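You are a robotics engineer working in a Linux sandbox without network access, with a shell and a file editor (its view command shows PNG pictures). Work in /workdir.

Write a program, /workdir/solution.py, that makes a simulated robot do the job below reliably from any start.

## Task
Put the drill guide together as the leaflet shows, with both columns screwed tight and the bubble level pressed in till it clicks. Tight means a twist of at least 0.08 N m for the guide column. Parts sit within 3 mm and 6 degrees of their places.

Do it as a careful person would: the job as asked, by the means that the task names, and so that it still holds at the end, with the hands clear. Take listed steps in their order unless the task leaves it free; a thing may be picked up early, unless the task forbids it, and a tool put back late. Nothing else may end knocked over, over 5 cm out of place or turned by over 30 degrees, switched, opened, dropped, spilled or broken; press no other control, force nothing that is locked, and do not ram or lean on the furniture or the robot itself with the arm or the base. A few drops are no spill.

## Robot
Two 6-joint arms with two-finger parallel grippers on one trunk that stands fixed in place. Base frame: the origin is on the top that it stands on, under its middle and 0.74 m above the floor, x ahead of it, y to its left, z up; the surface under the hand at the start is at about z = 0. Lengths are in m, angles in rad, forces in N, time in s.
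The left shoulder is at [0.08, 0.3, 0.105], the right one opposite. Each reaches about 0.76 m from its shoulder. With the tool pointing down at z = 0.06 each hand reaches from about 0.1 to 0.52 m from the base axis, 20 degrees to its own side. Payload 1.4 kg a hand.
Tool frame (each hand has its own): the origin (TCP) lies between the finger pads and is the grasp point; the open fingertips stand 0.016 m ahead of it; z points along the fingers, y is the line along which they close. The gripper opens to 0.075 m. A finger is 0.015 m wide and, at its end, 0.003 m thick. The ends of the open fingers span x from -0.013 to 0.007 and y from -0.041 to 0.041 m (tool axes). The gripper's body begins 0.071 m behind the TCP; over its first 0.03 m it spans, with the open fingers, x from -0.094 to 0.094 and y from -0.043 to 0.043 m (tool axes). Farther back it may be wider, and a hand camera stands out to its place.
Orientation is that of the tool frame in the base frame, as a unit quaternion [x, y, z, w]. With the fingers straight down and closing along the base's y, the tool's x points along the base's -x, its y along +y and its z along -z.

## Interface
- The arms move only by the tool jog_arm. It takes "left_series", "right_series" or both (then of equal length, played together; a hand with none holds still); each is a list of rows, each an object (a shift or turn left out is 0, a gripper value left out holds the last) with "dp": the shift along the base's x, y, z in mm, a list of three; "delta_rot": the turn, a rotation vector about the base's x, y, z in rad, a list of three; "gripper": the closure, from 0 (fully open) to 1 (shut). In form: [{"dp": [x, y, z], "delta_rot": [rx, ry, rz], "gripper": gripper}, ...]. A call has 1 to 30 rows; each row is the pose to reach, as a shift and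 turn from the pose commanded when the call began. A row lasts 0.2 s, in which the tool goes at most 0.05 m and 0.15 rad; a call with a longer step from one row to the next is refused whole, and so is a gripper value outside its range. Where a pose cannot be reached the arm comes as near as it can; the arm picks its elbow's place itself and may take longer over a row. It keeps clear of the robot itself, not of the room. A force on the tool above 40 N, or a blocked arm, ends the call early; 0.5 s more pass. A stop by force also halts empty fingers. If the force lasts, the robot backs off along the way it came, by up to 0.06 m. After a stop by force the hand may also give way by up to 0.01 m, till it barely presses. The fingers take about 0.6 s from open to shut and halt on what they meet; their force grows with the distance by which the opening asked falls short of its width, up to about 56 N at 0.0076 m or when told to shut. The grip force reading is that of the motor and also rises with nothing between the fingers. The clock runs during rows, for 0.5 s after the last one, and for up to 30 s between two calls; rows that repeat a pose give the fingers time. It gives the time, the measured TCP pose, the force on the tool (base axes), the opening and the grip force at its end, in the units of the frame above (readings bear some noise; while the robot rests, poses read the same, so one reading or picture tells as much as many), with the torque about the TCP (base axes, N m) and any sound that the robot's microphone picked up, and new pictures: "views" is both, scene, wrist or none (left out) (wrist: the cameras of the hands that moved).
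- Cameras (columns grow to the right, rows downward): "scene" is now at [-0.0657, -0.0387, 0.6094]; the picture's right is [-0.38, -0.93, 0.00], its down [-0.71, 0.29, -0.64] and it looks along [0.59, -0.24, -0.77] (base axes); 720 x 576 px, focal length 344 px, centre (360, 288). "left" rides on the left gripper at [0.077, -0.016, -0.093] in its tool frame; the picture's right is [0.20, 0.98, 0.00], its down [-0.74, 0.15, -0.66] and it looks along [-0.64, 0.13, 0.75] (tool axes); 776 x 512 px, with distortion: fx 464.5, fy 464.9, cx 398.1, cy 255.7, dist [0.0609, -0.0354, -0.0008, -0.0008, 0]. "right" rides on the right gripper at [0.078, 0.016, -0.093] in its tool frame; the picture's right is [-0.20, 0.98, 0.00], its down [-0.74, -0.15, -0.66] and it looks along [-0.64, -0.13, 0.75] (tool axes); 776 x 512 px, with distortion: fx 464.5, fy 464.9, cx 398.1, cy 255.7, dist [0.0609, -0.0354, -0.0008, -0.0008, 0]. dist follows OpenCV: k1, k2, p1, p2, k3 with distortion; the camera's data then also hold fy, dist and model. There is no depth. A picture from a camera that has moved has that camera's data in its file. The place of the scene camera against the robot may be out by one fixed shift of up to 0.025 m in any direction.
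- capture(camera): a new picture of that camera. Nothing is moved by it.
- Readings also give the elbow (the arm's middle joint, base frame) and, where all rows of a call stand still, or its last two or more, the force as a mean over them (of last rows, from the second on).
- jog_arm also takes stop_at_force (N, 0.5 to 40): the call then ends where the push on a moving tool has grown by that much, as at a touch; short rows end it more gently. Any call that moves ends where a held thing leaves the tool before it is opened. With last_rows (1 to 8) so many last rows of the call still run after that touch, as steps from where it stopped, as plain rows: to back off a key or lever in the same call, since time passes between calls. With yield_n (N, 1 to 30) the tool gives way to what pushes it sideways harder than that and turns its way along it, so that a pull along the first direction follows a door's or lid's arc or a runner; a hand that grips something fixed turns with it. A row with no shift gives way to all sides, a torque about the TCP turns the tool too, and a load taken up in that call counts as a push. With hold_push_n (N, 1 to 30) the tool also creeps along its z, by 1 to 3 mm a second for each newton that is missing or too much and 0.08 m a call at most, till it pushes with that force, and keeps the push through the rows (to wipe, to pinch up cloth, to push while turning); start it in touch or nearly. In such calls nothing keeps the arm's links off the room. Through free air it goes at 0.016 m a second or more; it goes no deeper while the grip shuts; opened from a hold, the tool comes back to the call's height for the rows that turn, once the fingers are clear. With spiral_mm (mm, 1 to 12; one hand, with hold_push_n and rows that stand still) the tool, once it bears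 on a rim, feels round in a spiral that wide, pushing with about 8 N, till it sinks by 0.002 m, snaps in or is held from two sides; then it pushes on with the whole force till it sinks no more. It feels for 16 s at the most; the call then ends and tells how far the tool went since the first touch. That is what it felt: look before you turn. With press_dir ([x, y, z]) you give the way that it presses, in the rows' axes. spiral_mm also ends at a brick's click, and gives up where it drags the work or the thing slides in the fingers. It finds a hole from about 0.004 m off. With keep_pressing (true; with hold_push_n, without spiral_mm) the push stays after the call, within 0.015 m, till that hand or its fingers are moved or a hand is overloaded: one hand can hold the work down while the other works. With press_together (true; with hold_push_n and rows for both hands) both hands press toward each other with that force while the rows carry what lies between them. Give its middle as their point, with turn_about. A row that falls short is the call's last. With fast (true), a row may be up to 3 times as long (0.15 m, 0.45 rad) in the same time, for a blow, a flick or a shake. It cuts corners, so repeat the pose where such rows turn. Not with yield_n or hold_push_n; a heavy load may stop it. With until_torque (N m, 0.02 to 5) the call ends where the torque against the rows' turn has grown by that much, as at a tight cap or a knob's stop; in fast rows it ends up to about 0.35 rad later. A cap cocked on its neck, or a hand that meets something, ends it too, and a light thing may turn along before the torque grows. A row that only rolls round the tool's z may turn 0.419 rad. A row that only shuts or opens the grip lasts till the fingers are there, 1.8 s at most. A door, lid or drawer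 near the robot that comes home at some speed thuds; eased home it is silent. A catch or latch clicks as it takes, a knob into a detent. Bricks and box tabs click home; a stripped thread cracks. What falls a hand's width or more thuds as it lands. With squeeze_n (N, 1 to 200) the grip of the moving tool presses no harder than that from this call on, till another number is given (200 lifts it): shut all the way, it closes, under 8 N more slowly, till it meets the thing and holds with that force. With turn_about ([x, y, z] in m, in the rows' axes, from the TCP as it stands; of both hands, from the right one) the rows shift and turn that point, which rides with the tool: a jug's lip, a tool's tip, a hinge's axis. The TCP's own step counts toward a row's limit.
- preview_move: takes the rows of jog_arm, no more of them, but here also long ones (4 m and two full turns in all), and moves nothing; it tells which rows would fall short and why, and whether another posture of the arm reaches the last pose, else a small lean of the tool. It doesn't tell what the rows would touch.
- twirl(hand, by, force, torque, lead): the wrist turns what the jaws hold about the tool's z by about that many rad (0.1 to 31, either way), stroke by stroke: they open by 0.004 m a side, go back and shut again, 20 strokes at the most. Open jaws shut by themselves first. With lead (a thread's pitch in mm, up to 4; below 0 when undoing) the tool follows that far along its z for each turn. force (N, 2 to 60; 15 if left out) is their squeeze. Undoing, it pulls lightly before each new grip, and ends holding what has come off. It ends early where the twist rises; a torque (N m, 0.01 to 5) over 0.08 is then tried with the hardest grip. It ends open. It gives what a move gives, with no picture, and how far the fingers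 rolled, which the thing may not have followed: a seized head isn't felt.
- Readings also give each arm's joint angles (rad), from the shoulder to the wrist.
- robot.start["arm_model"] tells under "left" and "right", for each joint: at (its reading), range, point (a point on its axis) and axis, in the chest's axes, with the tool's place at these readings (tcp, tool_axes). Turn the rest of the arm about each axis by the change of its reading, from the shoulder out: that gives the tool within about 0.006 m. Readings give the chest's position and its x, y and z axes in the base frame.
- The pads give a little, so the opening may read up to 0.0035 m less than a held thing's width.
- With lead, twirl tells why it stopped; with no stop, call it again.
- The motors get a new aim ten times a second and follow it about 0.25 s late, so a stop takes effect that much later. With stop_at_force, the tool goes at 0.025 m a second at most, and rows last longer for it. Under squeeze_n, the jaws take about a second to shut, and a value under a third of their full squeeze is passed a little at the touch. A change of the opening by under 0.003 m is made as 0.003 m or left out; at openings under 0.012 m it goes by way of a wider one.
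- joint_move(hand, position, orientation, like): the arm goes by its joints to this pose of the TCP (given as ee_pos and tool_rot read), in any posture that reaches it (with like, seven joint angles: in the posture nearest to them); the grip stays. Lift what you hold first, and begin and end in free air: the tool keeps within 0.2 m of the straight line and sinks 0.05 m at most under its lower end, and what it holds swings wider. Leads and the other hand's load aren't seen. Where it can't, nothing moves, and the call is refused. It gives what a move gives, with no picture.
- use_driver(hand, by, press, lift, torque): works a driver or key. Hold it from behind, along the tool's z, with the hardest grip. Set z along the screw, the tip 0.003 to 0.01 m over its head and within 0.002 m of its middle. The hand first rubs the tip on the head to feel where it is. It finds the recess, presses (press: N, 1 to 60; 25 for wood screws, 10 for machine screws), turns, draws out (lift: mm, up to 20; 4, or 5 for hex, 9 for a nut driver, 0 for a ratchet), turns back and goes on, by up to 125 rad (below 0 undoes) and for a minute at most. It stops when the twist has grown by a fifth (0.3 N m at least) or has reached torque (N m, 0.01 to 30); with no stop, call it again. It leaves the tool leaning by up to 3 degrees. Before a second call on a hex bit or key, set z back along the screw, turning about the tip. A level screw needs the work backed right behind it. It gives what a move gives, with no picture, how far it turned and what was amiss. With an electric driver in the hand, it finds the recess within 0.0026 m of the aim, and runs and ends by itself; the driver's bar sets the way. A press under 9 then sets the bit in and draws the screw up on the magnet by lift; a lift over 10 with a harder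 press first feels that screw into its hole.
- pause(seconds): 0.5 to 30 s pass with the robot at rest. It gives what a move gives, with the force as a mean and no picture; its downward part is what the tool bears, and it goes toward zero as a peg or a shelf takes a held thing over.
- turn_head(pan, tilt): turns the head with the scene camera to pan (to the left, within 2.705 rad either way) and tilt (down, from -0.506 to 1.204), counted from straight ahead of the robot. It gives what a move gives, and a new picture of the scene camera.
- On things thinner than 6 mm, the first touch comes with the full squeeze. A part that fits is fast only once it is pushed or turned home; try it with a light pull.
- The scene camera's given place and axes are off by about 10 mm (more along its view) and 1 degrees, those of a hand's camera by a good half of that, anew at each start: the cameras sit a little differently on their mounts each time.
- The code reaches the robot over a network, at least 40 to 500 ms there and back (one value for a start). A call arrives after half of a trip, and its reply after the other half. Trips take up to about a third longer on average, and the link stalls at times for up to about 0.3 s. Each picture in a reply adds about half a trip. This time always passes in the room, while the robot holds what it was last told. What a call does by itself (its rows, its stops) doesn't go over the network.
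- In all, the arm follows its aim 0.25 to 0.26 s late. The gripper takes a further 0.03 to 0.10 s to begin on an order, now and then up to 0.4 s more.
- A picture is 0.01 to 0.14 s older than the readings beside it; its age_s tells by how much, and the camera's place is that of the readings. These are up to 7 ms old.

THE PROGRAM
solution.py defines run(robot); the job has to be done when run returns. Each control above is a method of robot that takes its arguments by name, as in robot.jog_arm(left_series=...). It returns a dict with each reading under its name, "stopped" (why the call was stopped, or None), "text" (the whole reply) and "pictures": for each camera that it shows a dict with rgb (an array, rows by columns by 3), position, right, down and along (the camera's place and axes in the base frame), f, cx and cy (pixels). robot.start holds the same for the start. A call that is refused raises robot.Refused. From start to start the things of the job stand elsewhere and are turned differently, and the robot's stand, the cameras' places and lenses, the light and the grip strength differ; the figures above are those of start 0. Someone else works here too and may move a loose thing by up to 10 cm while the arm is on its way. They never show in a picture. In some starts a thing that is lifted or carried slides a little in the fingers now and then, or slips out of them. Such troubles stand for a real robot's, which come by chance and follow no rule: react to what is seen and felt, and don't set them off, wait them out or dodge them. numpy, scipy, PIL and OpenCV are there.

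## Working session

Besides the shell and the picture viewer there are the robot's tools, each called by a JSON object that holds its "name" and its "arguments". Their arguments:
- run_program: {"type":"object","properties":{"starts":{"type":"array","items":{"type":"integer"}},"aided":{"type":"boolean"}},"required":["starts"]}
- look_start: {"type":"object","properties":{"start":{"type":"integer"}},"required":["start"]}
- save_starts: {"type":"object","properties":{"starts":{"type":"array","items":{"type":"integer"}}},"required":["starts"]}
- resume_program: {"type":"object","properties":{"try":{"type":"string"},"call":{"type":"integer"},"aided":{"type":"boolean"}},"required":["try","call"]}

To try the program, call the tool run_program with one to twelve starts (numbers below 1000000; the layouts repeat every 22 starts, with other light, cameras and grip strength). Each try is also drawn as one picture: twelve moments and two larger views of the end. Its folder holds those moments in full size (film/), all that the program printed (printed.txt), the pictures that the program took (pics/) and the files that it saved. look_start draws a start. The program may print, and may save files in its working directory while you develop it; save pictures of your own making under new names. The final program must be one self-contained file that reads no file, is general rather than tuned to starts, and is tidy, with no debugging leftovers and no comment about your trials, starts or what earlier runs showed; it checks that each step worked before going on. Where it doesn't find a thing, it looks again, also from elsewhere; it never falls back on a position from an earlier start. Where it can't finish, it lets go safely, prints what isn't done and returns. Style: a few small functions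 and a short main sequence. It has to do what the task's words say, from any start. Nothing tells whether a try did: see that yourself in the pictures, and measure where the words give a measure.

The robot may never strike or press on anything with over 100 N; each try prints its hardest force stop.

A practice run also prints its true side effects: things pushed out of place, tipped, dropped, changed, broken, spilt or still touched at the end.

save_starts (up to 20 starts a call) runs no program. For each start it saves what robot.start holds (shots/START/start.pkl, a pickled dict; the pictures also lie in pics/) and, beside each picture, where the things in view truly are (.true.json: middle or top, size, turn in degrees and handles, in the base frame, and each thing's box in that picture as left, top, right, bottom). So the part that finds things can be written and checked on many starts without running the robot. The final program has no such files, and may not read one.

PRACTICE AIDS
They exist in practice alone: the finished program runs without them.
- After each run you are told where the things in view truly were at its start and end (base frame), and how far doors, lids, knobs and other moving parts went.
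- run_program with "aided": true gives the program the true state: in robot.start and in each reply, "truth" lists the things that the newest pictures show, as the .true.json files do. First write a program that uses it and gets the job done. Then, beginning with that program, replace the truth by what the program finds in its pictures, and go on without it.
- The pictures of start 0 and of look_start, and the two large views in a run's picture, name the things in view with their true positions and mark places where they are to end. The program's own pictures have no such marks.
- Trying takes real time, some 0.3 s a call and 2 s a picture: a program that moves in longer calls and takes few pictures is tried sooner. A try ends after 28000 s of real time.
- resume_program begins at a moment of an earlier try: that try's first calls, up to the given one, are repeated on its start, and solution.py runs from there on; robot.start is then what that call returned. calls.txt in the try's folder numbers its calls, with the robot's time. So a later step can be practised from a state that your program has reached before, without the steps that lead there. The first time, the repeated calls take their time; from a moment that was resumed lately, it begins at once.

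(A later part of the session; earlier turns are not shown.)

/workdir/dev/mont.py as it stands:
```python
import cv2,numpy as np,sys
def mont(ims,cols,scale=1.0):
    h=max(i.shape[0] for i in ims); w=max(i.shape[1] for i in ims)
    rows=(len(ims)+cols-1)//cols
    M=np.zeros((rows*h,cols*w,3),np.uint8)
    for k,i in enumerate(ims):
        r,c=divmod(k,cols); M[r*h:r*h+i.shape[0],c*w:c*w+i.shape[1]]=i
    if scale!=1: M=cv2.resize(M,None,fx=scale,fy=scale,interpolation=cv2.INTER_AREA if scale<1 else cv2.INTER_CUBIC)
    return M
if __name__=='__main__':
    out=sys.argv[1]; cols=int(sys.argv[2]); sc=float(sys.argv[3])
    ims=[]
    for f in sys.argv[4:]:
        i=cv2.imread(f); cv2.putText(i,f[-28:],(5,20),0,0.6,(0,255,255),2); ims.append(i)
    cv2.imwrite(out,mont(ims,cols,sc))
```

View /workdir/dev/m1.png

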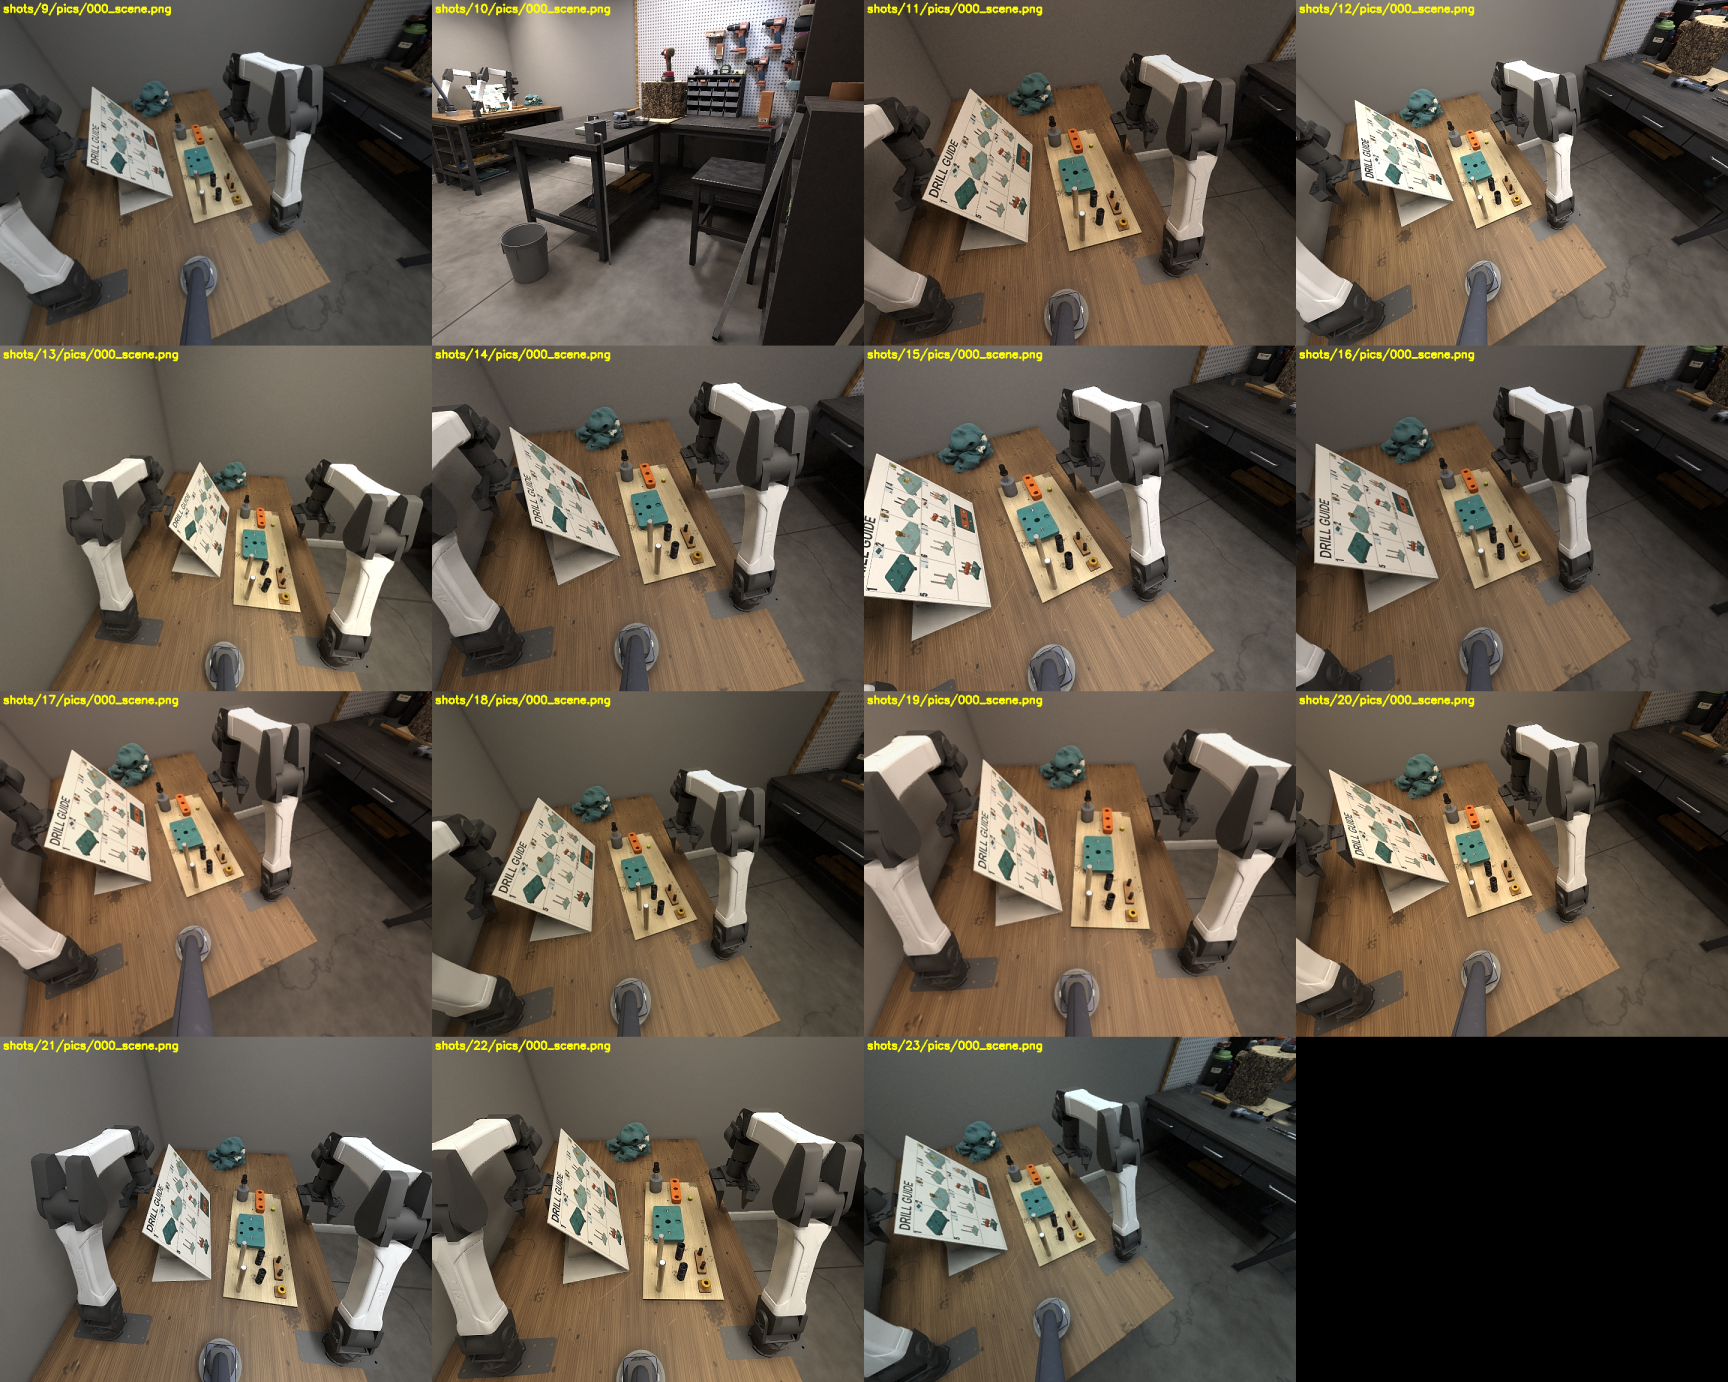

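```bash
cd /workdir; cat > dev/lib0.py <<'E'
import numpy as np, cv2, pickle
from scipy.spatial.transform import Rotation as Rot

def down(yaw, lean=(0,0,0)):
    return Rot.from_rotvec(lean)*Rot.from_euler('z', yaw, degrees=True)*Rot.from_quat([0,1,0,0])

class Arm:
    def __init__(s, robot, side='right'):
        s.robot=robot; s.side=side; s.take(robot.start); s.p=s.pos.copy(); s.R=s.rot; s.log=[]
    def take(s,r):
        s.r=r
        s.pos=np.array(r[s.side+'_ee_pos']); s.rot=Rot.from_quat(r[s.side+'_tool_rot'])
        s.F=np.array(r[s.side+'_wrist_force']); s.M=np.array(r[s.side+'_moment']); s.w=r[s.side+'_width']; s.q=np.array(r[s.side+'_joint angles'])
        return r
    def go(s,p=None,R=None,grip=None,step=0.03,rstep=0.12,hold=0,**kw):
        p=s.p if p is None else np.array(p,float); R=s.R if R is None else R
        while True:
            d=p-s.p; w=(R*s.R.inv()).as_rotvec()
            n=max(1,int(np.ceil(max(np.linalg.norm(d)/step,np.linalg.norm(w)/rstep))))
            m=min(n,30-hold)
            rows=[dict(dp=list(d*1000*k/n),delta_rot=list(w*k/n)) for k in range(1,m+1)]
            if grip is not None:
                for r in rows: r['gripper']=grip
            if m==n: rows+= [rows[-1]]*hold
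            k2=dict(kw)
            if m<n: k2.pop('views',None)
            r=s.take(s.robot.jog_arm(**{s.side+'_series':rows},**k2))
            s.p=s.p+d*m/n; s.R=Rot.from_rotvec(w*m/n)*s.R
            if r['stopped']:
                print('STOP',r['stopped']); s.p=s.pos.copy(); s.R=s.rot; return r
            if m==n: return r
    def show(s,tag=''):
        e=(s.rot*s.R.inv()).as_rotvec(degrees=True)
        print(f"{tag:10s} t={s.r['time_s']:.1f} cmd",np.round(s.p*1000,1),'err',np.round((s.pos-s.p)*1000,1),np.round(e,2),'F',s.F,'M',s.M,'w',s.w,'gf',s.r[s.side+'_finger_force'],'q',s.q[[0,1,3,4,5,6]])
    def snap(s,tag=''):
        r=s.robot.capture(camera=s.side)
        pic=r['pictures'][s.side]
        s.log.append(dict(tag=tag,pic=pic,pos=s.pos,rot=s.rot.as_quat(),q=s.q,w=s.w,truth=r.get('truth')))
        return pic
    def dump(s,name='log.pkl'):
        pickle.dump(s.log,open(name,'wb'))
E
cat > dev/e1.py <<'E'
def run(robot):
    a=Arm(robot); a.show('start')
    a.go([0.40,-0.30,0.28]); a.show()
    for p,yaw,lean in [([0.33,-0.12,0.27],90,(0.3,0,0)),([0.45,-0.12,0.27],90,(0.3,0,0)),([0.57,-0.12,0.27],90,(0.3,0,0)),
                  ([0.33,-0.03,0.24],90,(0.3,0,0)),([0.45,-0.02,0.24],90,(0.3,0,0)),([0.55,-0.0,0.24],90,(0.3,0,0)),
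                  ([0.55,-0.0,0.17],90,(0.3,0,0)),([0.45,-0.01,0.17],90,(0.3,0,0)),([0.36,-0.02,0.19],90,(0.3,0,0)),
                  ([0.40,-0.15,0.25],90,(0,0,0)),([0.40,-0.13,0.25],0,(0,0,0)),([0.40,-0.11,0.14],0,(0,0,0)),([0.40,-0.11,0.10],0,(0,0,0)),([0.55,-0.17,0.12],0,(0,0,0)),([0.40,-0.15,0.25],0,(0,0,0)),([0.22,-0.15,0.25],0,(0,0,0))]:
        r=a.go(p,down(yaw,lean),hold=2); a.show(); a.snap()
    print(r['text'])
    print(robot.capture(camera='right').keys())
    a.dump()
E
cat dev/lib0.py dev/e1.py > solution.py
```

```text
(no output)
```

{"name": "run_program", "arguments": {"starts": [0], "aided": true}}

```text
start 0: the program ran to its end; ended at 37 s after 34 calls; force stops 1, the hardest at 44 N; side effects: none; picture: runs/003_start0/film.png
truly, at the start (base frame, m): drill guide base middle [0.415, -0.108, 0.033], turned -4.0 degrees; guide bushing middle [0.195, -0.185, 0.026], turned -4.0 degrees; fence pin middle [0.247, -0.189, 0.033], turned -4.0 degrees; fence pin middle [0.293, -0.192, 0.033], turned -4.0 degrees; return spring middle [0.226, -0.123, 0.047], turned -4.0 degrees; return spring middle [0.291, -0.127, 0.047], turned -4.0 degrees; guide carriage middle [0.592, -0.161, 0.024], turned -4.0 degrees; drill spindle middle [0.617, -0.082, 0.079], turned -4.0 degrees; bubble level middle [0.549, -0.215, 0.02], turned -4.0 degrees; guide column middle [0.193, -0.058, 0.087], turned -4.0 degrees; guide column middle [0.268, -0.063, 0.087], turned -4.0 degrees; drill guide leaflet middle [0.451, 0.154, 0.133], turned 9.0 degrees; drill guide parts board middle [0.413, -0.137, 0.013], turned -4.0 degrees; bit stand middle [0.617, -0.083, 0.043], turned -4.0 degrees
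truly, at the end (base frame, m): drill guide base middle [0.357, -0.097, 0.033], turned -1.0 degrees; guide bushing middle [0.141, -0.185, 0.026], turned -1.0 degrees; fence pin middle [0.193, -0.185, 0.033], turned 1.0 degrees; fence pin middle [0.239, -0.186, 0.033], turned -2.0 degrees; return spring middle [0.169, -0.121, 0.047], turned -1.0 degrees; return spring middle [0.234, -0.122, 0.047], turned 13.0 degrees; guide carriage middle [0.536, -0.142, 0.024], turned -1.0 degrees; drill spindle middle [0.557, -0.063, 0.079], turned -1.0 degrees; bubble level middle [0.495, -0.198, 0.02], turned -1.0 degrees; guide column middle [0.133, -0.057, 0.087], turned -1.0 degrees; guide column middle [0.208, -0.059, 0.087], turned -2.0 degrees; drill guide leaflet middle [0.451, 0.154, 0.133], turned 9.0 degrees; drill guide parts board middle [0.357, -0.126, 0.013], turned -1.0 degrees; bit stand middle [0.556, -0.063, 0.043], turned -1.0 degrees
  -34.5] [  1.71 -16.11  -0.05] F [13.4 -2.   2.6] M [0.06 0.33 0.08] w 0.0707 gf 0.0 q [ 1.065 -0.077  1.81   0.983  1.646 -0.564]
           t=23.3 cmd [ 400. -150.  250.] err [-153.6  -22.4  -51.9] [ 1.38 -5.92  1.46] F [-0.3  0.7 -2.2] M [ 0.02 -0.05 -0.05] w 0.072 gf 0.0 q [ 0.784 -0.12   1.644  1.525  1.625 -0.817]
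           t=25.0 cmd [ 400. -130.  250.] err [-153.8  -39.3  -52.6] [-3.85 -5.22 78.95] F [-1.3 -1.4 -2.1] M [0.01 0.02 0.05] w 0.072 gf 0.0 q [ 0.773 -0.079  1.609  1.532  1.639 -0.609]
           t=27.3 cmd [ 400. -110.  140.] err [-153.5  -40.7  -53.5] [-4.1  -5.22 78.87] F [1.8 0.6 0.8] M [0.02 0.11 0.01] w 0.072 gf 0.1 q [ 0.826 -0.049  2.028  1.089  1.648 -0.555]
           t=29.2 cmd [ 400. -110.  100.] err [-154.2  -40.9  -51.9] [-4.1  -5.09 78.78] F [ 0.7 -0.6  1.6] M [0.15 0.12 0.  ] w 0.072 gf 0.0 q [ 0.827 -0.012  2.15   0.934  1.648 -0.552]
           t=31.9 cmd [ 550. -170.  120.] err [-154.2  -38.9  -51.8] [-3.85 -5.71 78.7 ] F [-2.1 -1.5 -0.1] M [ 0.05 -0.03 -0.02] w 0.072 gf 0.1 q [ 0.386  0.295  1.712  1.028  1.604 -0.991]
           t=34.8 cmd [ 400. -150.  250.] err [-153.5  -39.6  -53.9] [-4.1  -5.35 78.94] F [ 0.7  0.5 -0.1] M [0.02 0.01 0.01] w 0.072 gf 0.0 q [ 0.712 -0.133  1.663  1.527  1.637 -0.67 ]
           t=36.2 cmd [ 220. -150.  250.] err [ 18.3 -39.8 -53.4] [-4.1  -5.47 78.94] F [1.7 0.7 1.6] M [0.   0.   0.01] w 0.072 gf 0.1 q [ 0.737 -0.155  1.682  1.531  1.641 -0.646]
time_s: 36.2
left_ee_pos: [0.3984, 0.2978, 0.1233]
left_tool_rot: [-0.001, 1.0, -0.002, 0.001]
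left_wrist_force: [0.8, -0.1, 0.2]
left_moment: [0.04, -0.01, 0.05]
left_width: 0.0749
left_finger_force: 0.0
left_joint angles: [0.003, 0.431, 0.0, 1.306, 1.403, 1.567, 0.005]
left_elbow: [0.1901, 0.2991, 0.3451]
right_ee_pos: [0.2383, -0.1898, 0.1966]
right_tool_rot: [-0.635, 0.77, -0.033, 0.044]
right_wrist_force: [1.7, 0.7, 1.6]
right_moment: [0.0, 0.0, 0.01]
right_width: 0.072
right_finger_force: 0.1
right_joint angles: [0.737, -0.155, 0.0, 1.682, 1.531, 1.641, -0.646]
right_elbow: [0.0439, -0.3142, 0.3659]
right hand out of reach, approached as far as the arm can: row 1 (row 1: joint 4 at its end (1 is at the shoulder); short by 0.017 m and 0.0 rad)
right joints allow a turn about the tool's z of: [2.269, -0.524]
chest position: [0.0001, 0.0, 0.105]
chest axes: [[1.0, 0.0, 0.0], [0.0, 1.0, 0.0], [0.0, 0.0, 1.0]]
head pan, tilt: [-0.389, 0.881]
stops so far: 1, the hardest at 44 N
dict_keys(['stopped', 'text', 'taken', 'truth', 'pictures'])
```

```bash
cd /workdir; ls -R runs/003_start0 | head -70; cat runs/003_start0/printed.txt | head -24; cat runs/003_start0/calls.txt | cut -c1-200 | head -40
```

```text
runs/003_start0:
calls.txt
film
film.png
log.pkl
pics
printed.txt
solution.py

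runs/003_start0/film:
00_0s.png
01_5s.png
02_5s.png
03_11s.png
04_17s.png
05_17s.png
06_23s.png
07_23s.png
08_29s.png
09_35s.png
10_35s.png
11_37s.png

runs/003_start0/pics:
000_left.json
000_left.png
000_right.json
000_right.png
000_scene.json
000_scene.png
003_right.json
003_right.png
006_right.json
006_right.png
008_right.json
008_right.png
011_right.json
011_right.png
013_right.json
013_right.png
015_right.json
015_right.png
018_right.json
018_right.png
020_right.json
020_right.png
022_right.json
022_right.png
025_right.json
025_right.png
027_right.json
027_right.png
029_right.json
029_right.png
032_right.json
032_right.png
034_right.json
034_right.png
037_right.json
037_right.png
039_right.json
039_right.png
040_right.json
040_right.png
start      t=0.0 cmd [ 399.1 -297.9  131.1] err [0. 0. 0.] [0. 0. 0.] F [-0.5  0.2 -0.4] M [0.01 0.   0.  ] w 0.0749 gf 0.0 q [0.003 0.435 1.269 1.433 1.567 0.005]
           t=0.9 cmd [ 400. -300.  280.] err [  -1.2    2.6 -125.8] [-0.   -0.23  0.11] F [0.1 0.1 0.4] M [-0.05 -0.03  0.02] w 0.0749 gf 0.1 q [0.005 0.447 1.155 1.531 1.567 0.005]
           t=4.8 cmd [ 330. -120.  270.] err [  -1.4    1.4 -126.2] [ 0.04  0.2  -0.22] F [1.8 0.  0.8] M [-0.05  0.   -0.02] w 0.0749 gf 0.1 q [ 0.574  0.141  1.581  1.253  1.318 -0.97 ]
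           t=7.1 cmd [ 450. -120.  270.] err [  -0.8    1.1 -124.7] [ 0.22 -0.14 -0.18] F [-4.1 -1.5 -2.2] M [ 0.01 -0.03 -0.02] w 0.0749 gf 0.2 q [ 0.421  0.623  0.902  1.485  1.297 -1.129]
           t=8.4 cmd [ 570. -120.  270.] err [-104.1    2.8 -125.6] [ 0.39 -0.95 -0.23] F [5.6 2.9 2. ] M [0.07 0.   0.02] w 0.0749 gf 0.1 q [ 0.408  0.7    0.778  1.522  1.297 -1.141]
STOP stopped in row 10 (right hand): the force on the tool passed its limit at 44 N (the readings are from after the stop); the commanded pose is now the measured one
           t=11.3 cmd [325.9 -54.3 141. ] err [0. 0. 0.] [0. 0. 0.] F [-2.9 -3.9 -1.9] M [-0.04 -0.12  0.01] w 0.072 gf 0.1 q [ 0.88   0.091  1.709  0.944  1.676 -0.787]
           t=13.2 cmd [450. -20. 240.] err [-58.7 -12.1 -43.2] [-0.41 -5.72 -0.13] F [-5.  -4.3 -4.6] M [ 0.01 -0.05 -0.03] w 0.072 gf 0.2 q [ 0.695  0.579  0.766  1.532  1.41  -0.867]
           t=14.5 cmd [550.   0. 240.] err [-151.6  -30.4  -44.2] [ 0.08 -6.1   0.23] F [-3.7 -3.1 -2.9] M [ 0.03 -0.03  0.02] w 0.072 gf 0.2 q [ 0.686  0.6    0.738  1.531  1.405 -0.881]
           t=16.6 cmd [550.   0. 170.] err [-152.3  -31.3  -46.3] [-0.16 -5.84  0.1 ] F [2.7 2.1 0.8] M [-0.03 -0.01 -0.03] w 0.072 gf 0.0 q [ 0.686  0.487  1.211  1.176  1.405 -0.88 ]
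           t=18.9 cmd [450. -10. 170.] err [-139.4  -29.2  -42. ] [ 0.6  -8.92  0.38] F [6.6 0.7 4.1] M [-0.02  0.48  0.08] w 0.0715 gf 0.1 q [ 0.845  0.154  1.651  1.004  1.477 -0.742]
           t=21.2 cmd [360. -20. 190.] err [-115.7  -21.1  -34.5] [  1.71 -16.11  -0.05] F [13.4 -2.   2.6] M [0.06 0.33 0.08] w 0.0707 gf 0.0 q [ 1.065 -0.077  1.81   0.983  1.646 -0.564]
           t=23.3 cmd [ 400. -150.  250.] err [-153.6  -22.4  -51.9] [ 1.38 -5.92  1.46] F [-0.3  0.7 -2.2] M [ 0.02 -0.05 -0.05] w 0.072 gf 0.0 q [ 0.784 -0.12   1.644  1.525  1.625 -0.817]
           t=25.0 cmd [ 400. -130.  250.] err [-153.8  -39.3  -52.6] [-3.85 -5.22 78.95] F [-1.3 -1.4 -2.1] M [0.01 0.02 0.05] w 0.072 gf 0.0 q [ 0.773 -0.079  1.609  1.532  1.639 -0.609]
           t=27.3 cmd [ 400. -110.  140.] err [-153.5  -40.7  -53.5] [-4.1  -5.22 78.87] F [1.8 0.6 0.8] M [0.02 0.11 0.01] w 0.072 gf 0.1 q [ 0.826 -0.049  2.028  1.089  1.648 -0.555]
           t=29.2 cmd [ 400. -110.  100.] err [-154.2  -40.9  -51.9] [-4.1  -5.09 78.78] F [ 0.7 -0.6  1.6] M [0.15 0.12 0.  ] w 0.072 gf 0.0 q [ 0.827 -0.012  2.15   0.934  1.648 -0.552]
           t=31.9 cmd [ 550. -170.  120.] err [-154.2  -38.9  -51.8] [-3.85 -5.71 78.7 ] F [-2.1 -1.5 -0.1] M [ 0.05 -0.03 -0.02] w 0.072 gf 0.1 q [ 0.386  0.295  1.712  1.028  1.604 -0.991]
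           t=34.8 cmd [ 400. -150.  250.] err [-153.5  -39.6  -53.9] [-4.1  -5.35 78.94] F [ 0.7  0.5 -0.1] M [0.02 0.01 0.01] w 0.072 gf 0.0 q [ 0.712 -0.133  1.663  1.527  1.637 -0.67 ]
           t=36.2 cmd [ 220. -150.  250.] err [ 18.3 -39.8 -53.4] [-4.1  -5.47 78.94] F [1.7 0.7 1.6] M [0.   0.   0.01] w 0.072 gf 0.1 q [ 0.737 -0.155  1.682  1.531  1.641 -0.646]
time_s: 36.2
left_ee_pos: [0.3984, 0.2978, 0.1233]
left_tool_rot: [-0.001, 1.0, -0.002, 0.001]
left_wrist_force: [0.8, -0.1, 0.2]
left_moment: [0.04, -0.01, 0.05]
1 0.9 s jog_arm
2 4.8 s jog_arm
3 5.0 s capture
4 7.1 s jog_arm
5 7.4 s capture
6 8.4 s jog_arm
7 8.7 s capture
8 11.3 s jog_arm
9 11.6 s capture
10 13.2 s jog_arm
11 13.4 s capture
12 14.5 s jog_arm
13 14.7 s capture
14 16.6 s jog_arm
15 16.8 s capture
16 18.9 s jog_arm
17 19.2 s capture
18 21.2 s jog_arm
19 21.5 s capture
20 23.3 s jog_arm
21 23.6 s capture
22 25.0 s jog_arm
23 25.3 s capture
24 27.3 s jog_arm
25 27.6 s capture
26 29.2 s jog_arm
27 29.4 s capture
28 31.9 s jog_arm
29 32.1 s capture
30 34.8 s jog_arm
31 35.1 s capture
32 36.2 s jog_arm
33 36.4 s capture
34 36.7 s capture
```

View /workdir/runs/003_start0/film.png

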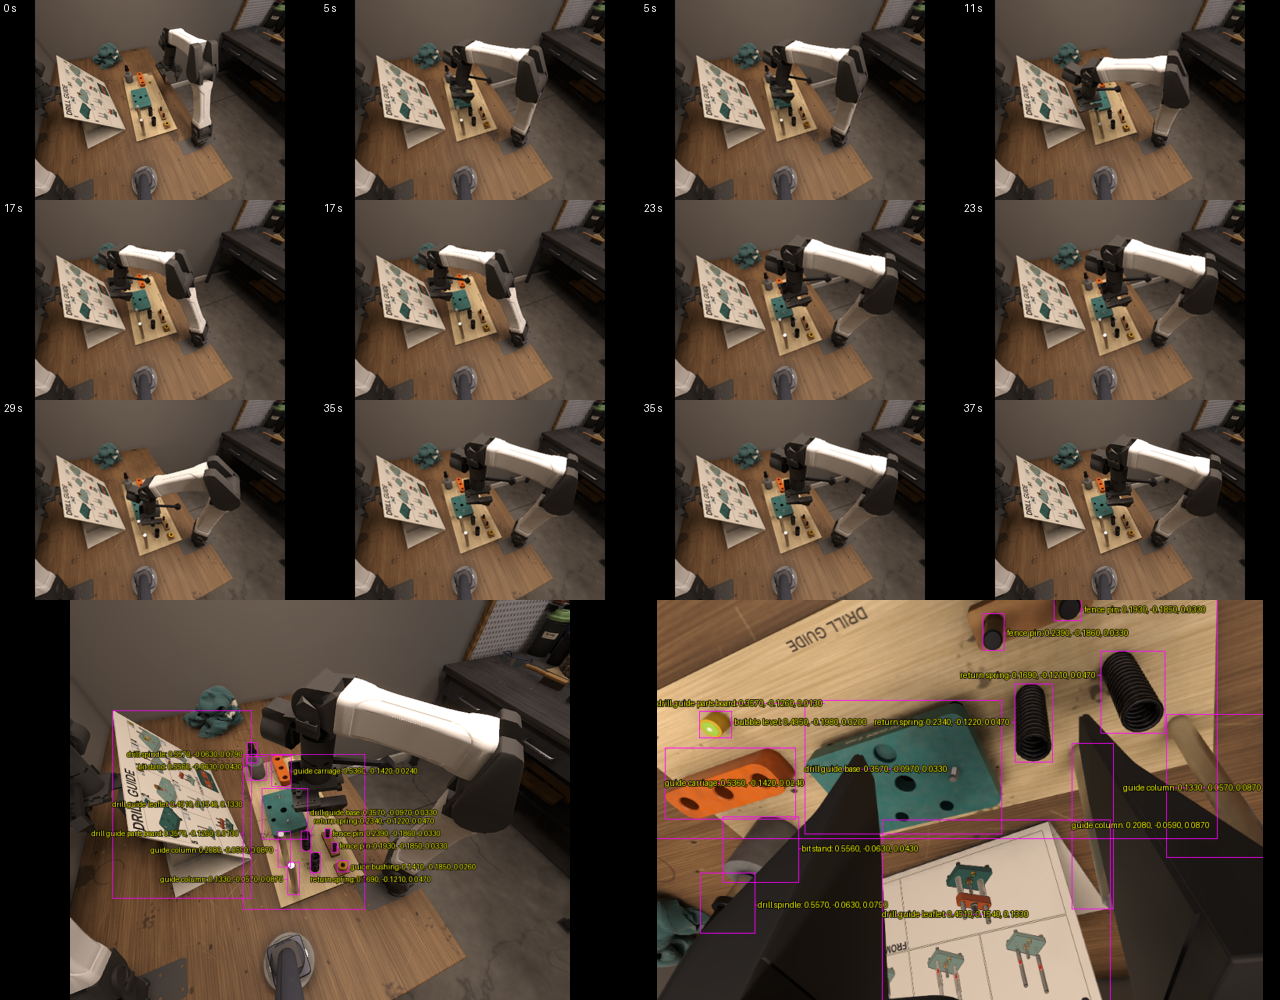

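```bash
cd /workdir; python3 - <<'E'
import cv2,glob,sys
sys.path.insert(0,'dev')
from mont import mont
fs=sorted(glob.glob('runs/003_start0/pics/0*_right.png'))[1:10]
cv2.imwrite('dev/m1.png',mont([cv2.imread(f)[::-1,::-1] for f in fs],3,0.8))
E
```

```text
(no output)
```

View /workdir/dev/m1.png

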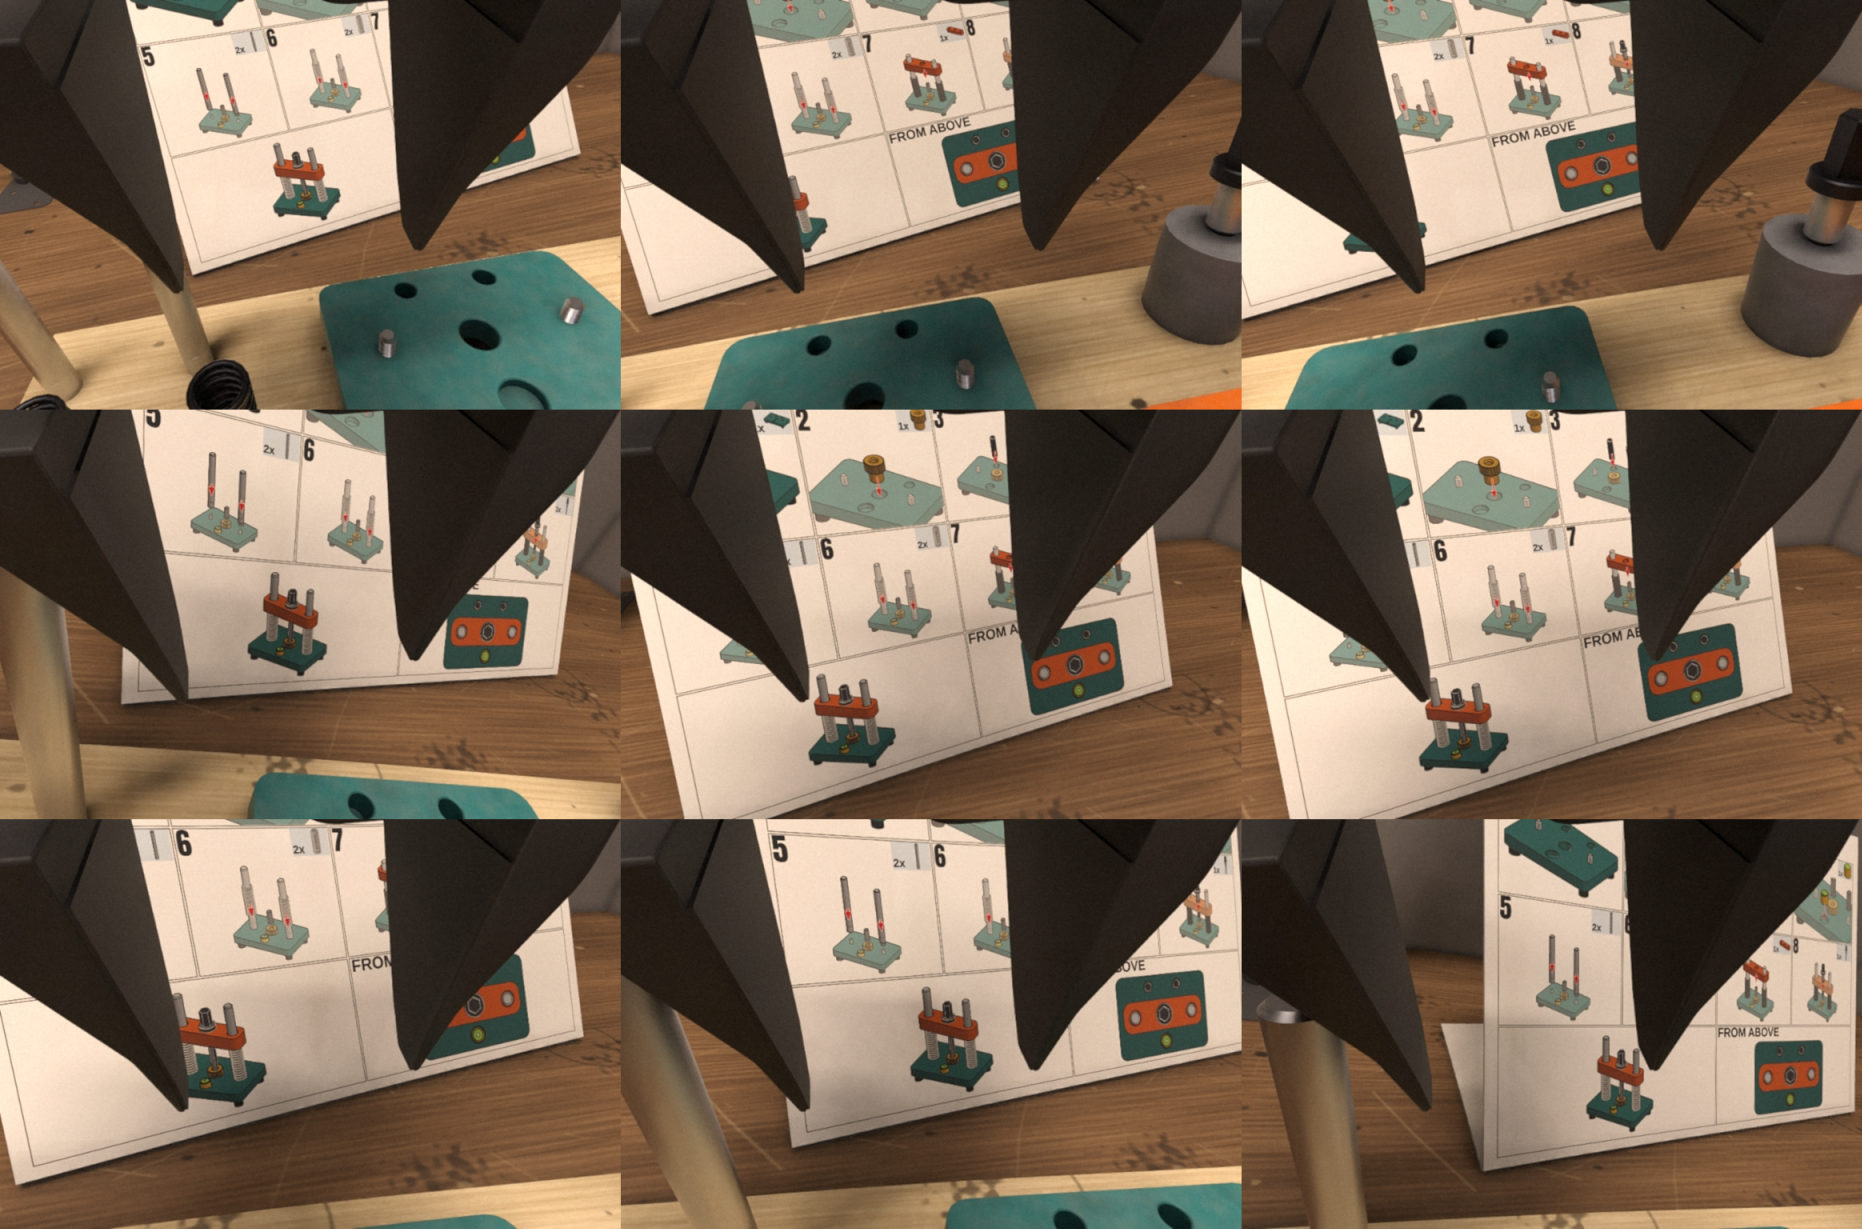

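```bash
cd /workdir; cat > dev/kin.py <<'E'
import numpy as np, pickle
from scipy.spatial.transform import Rotation as Rot
J=[0,1,3,4,5,6]
def rotm(v):
    return Rot.from_rotvec(v).as_matrix()
class Kin:
    def __init__(s,start,side='right'):
        m=start['arm_model'][side]; c=np.array(start['chest position'])
        s.q0=np.array(m['at'])[J]; s.lim=np.array(m['range'])[J]
        s.pt=np.array(m['point'])[J]+c; s.ax=np.array(m['axis'])[J]; s.ax/=np.linalg.norm(s.ax,axis=1)[:,None]
        s.tcp=np.array(m['tcp'])+c; s.R0=Rot.from_matrix(np.array(m['tool_axes']).T).as_matrix()
    def fk(s,q,full=False):
        R=np.eye(3); t=np.zeros(3); P=[];A=[]
        for i in range(6):
            P.append(R@s.pt[i]+t); A.append(R@s.ax[i])
            Ri=rotm(s.ax[i]*(q[i]-s.q0[i])); t=t+R@(s.pt[i]-Ri@s.pt[i]); R=R@Ri
        p=R@s.tcp+t; R=R@s.R0
        if not full: return p,R
        P=np.array(P);A=np.array(A)
        return p,R,np.vstack([np.cross(A,p-P).T,A.T]),P
    def ik(s,p,R,q=None):
        q=(s.q0 if q is None else q).copy()
        for _ in range(60):
            p1,R1,Jm,_=s.fk(q,True)
            e=np.r_[p-p1,Rot.from_matrix(R@R1.T).as_rotvec()]
            if np.abs(e).max()<1e-5: return q,np.min(np.minimum(q-s.lim[:,0],s.lim[:,1]-q))
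            d=np.linalg.solve(Jm.T@Jm+1e-5*np.eye(6),Jm.T@e); d*=min(1,0.4/np.abs(d).max()); q+=d
        return q,-9
def ori(az,lean,roll=0):
    return Rot.from_euler('z',az,degrees=True).as_matrix()@Rot.from_euler('y',-lean,degrees=True).as_matrix()@np.diag([-1.,1,-1])@Rot.from_euler('z',roll,degrees=True).as_matrix()
E
python3 - <<'E'
import sys; sys.path.insert(0,'dev')
from kin import *
st=pickle.load(open('shots/0/start.pkl','rb')); K=Kin(st)
for l in pickle.load(open('runs/003_start0/log.pkl','rb'))[:6]:
    p,R=K.fk(l['q'][J]); print(np.round((p-l['pos'])*1000,1),np.round((Rot.from_matrix(R)*Rot.from_quat(l['rot']).inv()).as_rotvec(degrees=True),2))
def zr(x,y,az,lean):
    ok=[z for z in np.arange(0.02,0.40,0.01) if K.ik(np.array([x,y,z]),ori(az,lean))[1]>0.02]
    return f"{int(round(min(ok)*100)):2d}-{int(round(max(ok)*100)):2d}" if ok else '  -  '
for n,(x,y) in dict(bush=(0.19,-0.2),col1=(0.18,-0.07),col2=(0.255,-0.07),stud1=(0.36,-0.105),stud2=(0.46,-0.105),level=(0.545,-0.21),carr=(0.585,-0.15),spin=(0.605,-0.07)).items():
    print(n,'radial az',round(np.degrees(np.arctan2(y+0.3,x-0.06))))
    azs=[-90,-45,0,25,45,70,90,115,135]
    print('      ',' '.join(f'{a:5d}' for a in azs))
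    for lean in [0,10,20,30,45,60]:
        print(f'  {lean:3d} ',' '.join(zr(x,y,az,lean) for az in azs))
E
```

```text
[0.4 0.1 0.1] [ 0.05 -0.04 -0.08]
[0.2 0.5 0. ] [-0.05 -0.09  0.  ]
[ 0.  -0.4 -0.1] [ 0.01 -0.01 -0.05]
[ 0.3  0.1 -0. ] [ 0.01 -0.06 -0.01]
[ 0.2 -0.1 -0. ] [-0.02  0.02 -0.01]
[ 0.  -0.5 -0.2] [-0.07 -0.01 -0.06]
bush radial az 38
         -90   -45     0    25    45    70    90   115   135
    0   2-14  2-15  2-16  2-16  2-16  2-16  2-16  2-15  2-15
   10    -    2-15  2-18  2-19  2-19  2-19  2-18  2-16  2-14
   20    -    2-15  2-21  2-22  2-22  2-21  2-19  2-15  2-13
   30    -    2-13  2-22  2-26  2-26  2-23  2-19  2-14  2-11
   45    -     -    2-23  2-32  2-33  2-26  2-17  2-10   -  
   60    -     -    2-19  4-38  7-39  2-22  2-12   -     -  
col1 radial az 62
         -90   -45     0    25    45    70    90   115   135
    0    -    2-17  2-17  2-17  2-17  2-17  2-17  2-17  2-17
   10    -    2-15  2-19  2-20  2-21  2-21  2-20  2-19  2-18
   20    -    2-13  2-20  2-23  2-25  2-25  2-24  2-22  2-19
   30    -     -    2-21  2-26  2-29  2-29  2-28  2-24  2-19
   45    -     -    2-22  2-32  2-36  2-37  2-34  2-26  2-18
   60    -     -    2-21  2-37  2-39  2-39  2-39  2-28  2-14
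col2 radial az 50
         -90   -45     0    25    45    70    90   115   135
    0    -    2-17  2-16  2-16  2-16  2-16  2-16  2-16  2-17
   10    -    2-16  2-19  2-20  2-20  2-20  2-20  2-18  2-17
   20    -    2-15  2-22  2-24  2-25  2-25  2-23  2-20  2-17
   30    -    2-13  2-25  2-29  2-30  2-29  2-26  2-21  2-16
   45    -     -    2-29  2-35  2-37  2-36  2-32  2-22  2-13
   60    -     -    2-33  2-39  2-39  2-39  2-38  2-22   -  
stud1 radial az 33
         -90   -45     0    25    45    70    90   115   135
    0   2-16  2-15  2-14  2-13  2-13  2-14  2-14  2-15  2-16
   10    -    2-16  2-18  2-19  2-19  2-18  2-17  2-16  2-14
   20    -    2-17  2-23  2-24  2-24  2-22  2-20  2-16  2-12
   30    -    2-17  2-27  2-29  2-29  2-26  2-22  2-16  2-10
   45    -    2-17  2-33  2-36  2-36  2-33  2-26  2-15   -  
   60    -    2-14  2-39  2-39  2-39  2-39  2-31  2-11   -  
stud2 radial az 26
         -90   -45     0    25    45    70    90   115   135
    0   2-12  2- 9  2- 6  2- 5  2- 5  2- 7  2- 8  2-10  2-11
   10   2- 8  2-11  2-12  2-13  2-13  2-12  2-11  2-10  2- 9
   20    -    2-13  2-18  2-19  2-19  2-17  2-14  2-10  2- 5
   30    -    2-15  2-24  2-25  2-24  2-21  2-17  2- 9   -  
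   45    -    2-17  2-31  2-33  2-32  2-28  2-21  2- 6   -  
   60    -    2-19  2-38  2-39  2-39  2-35  2-25   -     -  
level radial az 11
         -90   -45     0    25    45    70    90   115   135
    0   2- 5   -     -     -     -     -    2- 3  2- 6   -  
   10   2- 3  2- 5  2- 6  2- 6  2- 6  2- 5  2- 4  2- 3   -  
   20    -    2-10  2-14  2-14  2-13  2-10  2- 6   -     -  
   30    -    2-14  2-20  2-20  2-18  2-13  2- 7   -     -  
   45    -    2-21  2-29  2-29  2-26  2-19  2- 8   -     -  
   60    -    2-27  2-37  2-37  2-34  2-25  2- 6   -     -  
carr radial az 16
         -90   -45     0    25    45    70    90   115   135
    0    -     -     -     -     -     -     -     -     -  
   10    -     -     -     -     -     -     -     -     -  
   20    -     -    2- 3  2- 3  2- 2   -     -     -     -  
   30    -    2- 3  2-13  2-13  2-11  2- 6   -     -     -  
   45    -    2-11  2-23  2-24  2-21  2-14   -     -     -  
   60    -    2-17  2-32  2-33  2-30  2-22  2- 4   -     -  
spin radial az 23
         -90   -45     0    25    45    70    90   115   135
    0    -     -     -     -     -     -     -     -     -  
   10    -     -     -     -     -     -     -     -     -  
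   20    -     -     -     -     -     -     -     -     -  
   30    -     -     -    2- 3   -     -     -     -     -  
   45    -     -    2-16  2-18  2-16  2- 8   -     -     -  
   60    -     -    2-26  2-29  2-27  2-19   -     -     -  
```

```bash
cd /workdir; cat > dev/lib0.py <<'E'
import cv2
class Arm:
    def __init__(s, robot, side='right'):
        s.robot=robot; s.side=side; s.take(robot.start); s.p=s.pos.copy(); s.R=s.rot; s.log=[]; s.K=Kin(robot.start,side) if 'arm_model' in robot.start else None
    def take(s,r):
        s.r=r
        s.pos=np.array(r[s.side+'_ee_pos']); s.rot=Rot.from_quat(r[s.side+'_tool_rot']).as_matrix()
        s.F=np.array(r[s.side+'_wrist_force']); s.M=np.array(r[s.side+'_moment']); s.w=r[s.side+'_width']; s.q=np.array(r[s.side+'_joint angles'])[J]
        return r
    def go(s,p=None,R=None,grip=None,step=0.03,rstep=0.12,hold=0,**kw):
        p=s.p if p is None else np.array(p,float); R=s.R if R is None else R
        if s.K:
            q=s.q
            w=Rot.from_matrix(R@s.R.T).as_rotvec()
            for k in np.linspace(0.1,1,10):
                q,m=s.K.ik(s.p+(p-s.p)*k,rotm(w*k)@s.R,q)
                if m<0.003: print('UNREACHABLE',p,k,np.round(q,2)); return None
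        while True:
            d=p-s.p; w=Rot.from_matrix(R@s.R.T).as_rotvec()
            n=max(1,int(np.ceil(max(np.linalg.norm(d)/step,np.linalg.norm(w)/rstep))))
            m=min(n,30-hold)
            rows=[dict(dp=list(d*1000*k/n),delta_rot=list(w*k/n)) for k in range(1,m+1)]
            if grip is not None:
                for r in rows: r['gripper']=grip
            if m==n: rows+= [rows[-1]]*hold
            k2=dict(kw)
            if m<n: k2.pop('views',None)
            r=s.take(s.robot.jog_arm(**{s.side+'_series':rows},**k2))
            s.p=s.p+d*m/n; s.R=rotm(w*m/n)@s.R
            extra=[l for l in r['text'].split('\n') if not l.startswith(('left_','right_','chest','head','time_s','right joints'))]
            if extra: print('   >>',extra)
            if r['stopped']:
                s.p=s.pos.copy(); s.R=s.rot; return r
            if m==n: return r
    def show(s,tag=''):
        e=Rot.from_matrix(s.rot@s.R.T).as_rotvec(degrees=True)
        print(f"{tag:10s} t={s.r['time_s']:.1f} cmd",np.round(s.p*1000,1),'err',np.round((s.pos-s.p)*1000,1),np.round(e,2),'F',s.F,'M',s.M,'w',s.w,'gf',s.r[s.side+'_finger_force'],'q',s.q)
    def snap(s,tag='',cam=None):
        cam=cam or s.side
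        r=s.robot.capture(camera=cam)
        pic=r['pictures'][cam]
        s.log.append(dict(tag=tag,pic=pic,pos=s.pos,rot=s.rot,q=s.q,w=s.w,truth=r.get('truth'),cam=cam,cmd=(s.p,s.R),F=s.F,M=s.M))
        return pic
    def dump(s,name='log.pkl'):
        pickle.dump(s.log,open(name,'wb'))
E
cat > dev/e2.py <<'E'
def run(robot):
    a=Arm(robot); a.show('start')
    a.go([0.38,-0.30,0.13],ori(0,0))
    for g in [0,0.2,0.4,0.6,0.8,1.0,0]:
        a.go(grip=g,hold=4); a.show(); a.snap('fing')
    P=[([0.40,-0.22,0.13],60,10),([0.41,-0.12,0.11],90,0),([0.41,-0.10,0.085],90,0),([0.41,-0.07,0.09],90,0),([0.43,-0.08,0.09],60,0),([0.40,-0.09,0.09],120,0),
       ([0.41,-0.14,0.085],90,10),([0.41,-0.19,0.07],90,25),([0.42,-0.20,0.05],80,35),([0.42,-0.20,0.11],60,20),([0.47,-0.13,0.10],20,15),([0.45,-0.13,0.09],20,10),
       ([0.50,-0.19,0.08],0,15),([0.54,-0.20,0.06],0,20),([0.55,-0.20,0.05],60,20),([0.56,-0.17,0.08],20,30),([0.58,-0.16,0.07],0,32),([0.56,-0.16,0.07],60,30),([0.55,-0.13,0.10],30,40),([0.55,-0.13,0.15],40,50),([0.52,-0.14,0.16],40,50),
       ([0.40,-0.22,0.13],60,10),([0.29,-0.19,0.12],90,0),([0.28,-0.19,0.09],90,0),([0.22,-0.19,0.09],90,0),([0.19,-0.18,0.07],90,0),([0.22,-0.19,0.13],90,0),([0.25,-0.13,0.13],90,0),([0.25,-0.22,0.10],90,20),([0.26,-0.23,0.07],100,30),([0.26,-0.2,0.15],90,10),([0.26,-0.14,0.20],70,20),([0.25,-0.07,0.22],70,20),([0.21,-0.05,0.21],70,15),
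       ([0.26,-0.14,0.22],70,25),([0.30,-0.12,0.30],40,45),([0.35,-0.10,0.30],40,70),([0.40,-0.06,0.25],65,70)]
    for p,az,lean in P:
        r=a.go(p,ori(az,lean),hold=2); a.show(); a.snap()
    for p,az,lean in [([0.25,-0.05,0.36],60,70),([0.25,-0.05,0.36],110,80)]:
        r=a.go(p,ori(az,lean),hold=2); a.show(); a.snap(cam='scene')
    a.dump()
E
cat dev/kin.py dev/lib0.py dev/e2.py > solution.py
```

```text
(no output)
```

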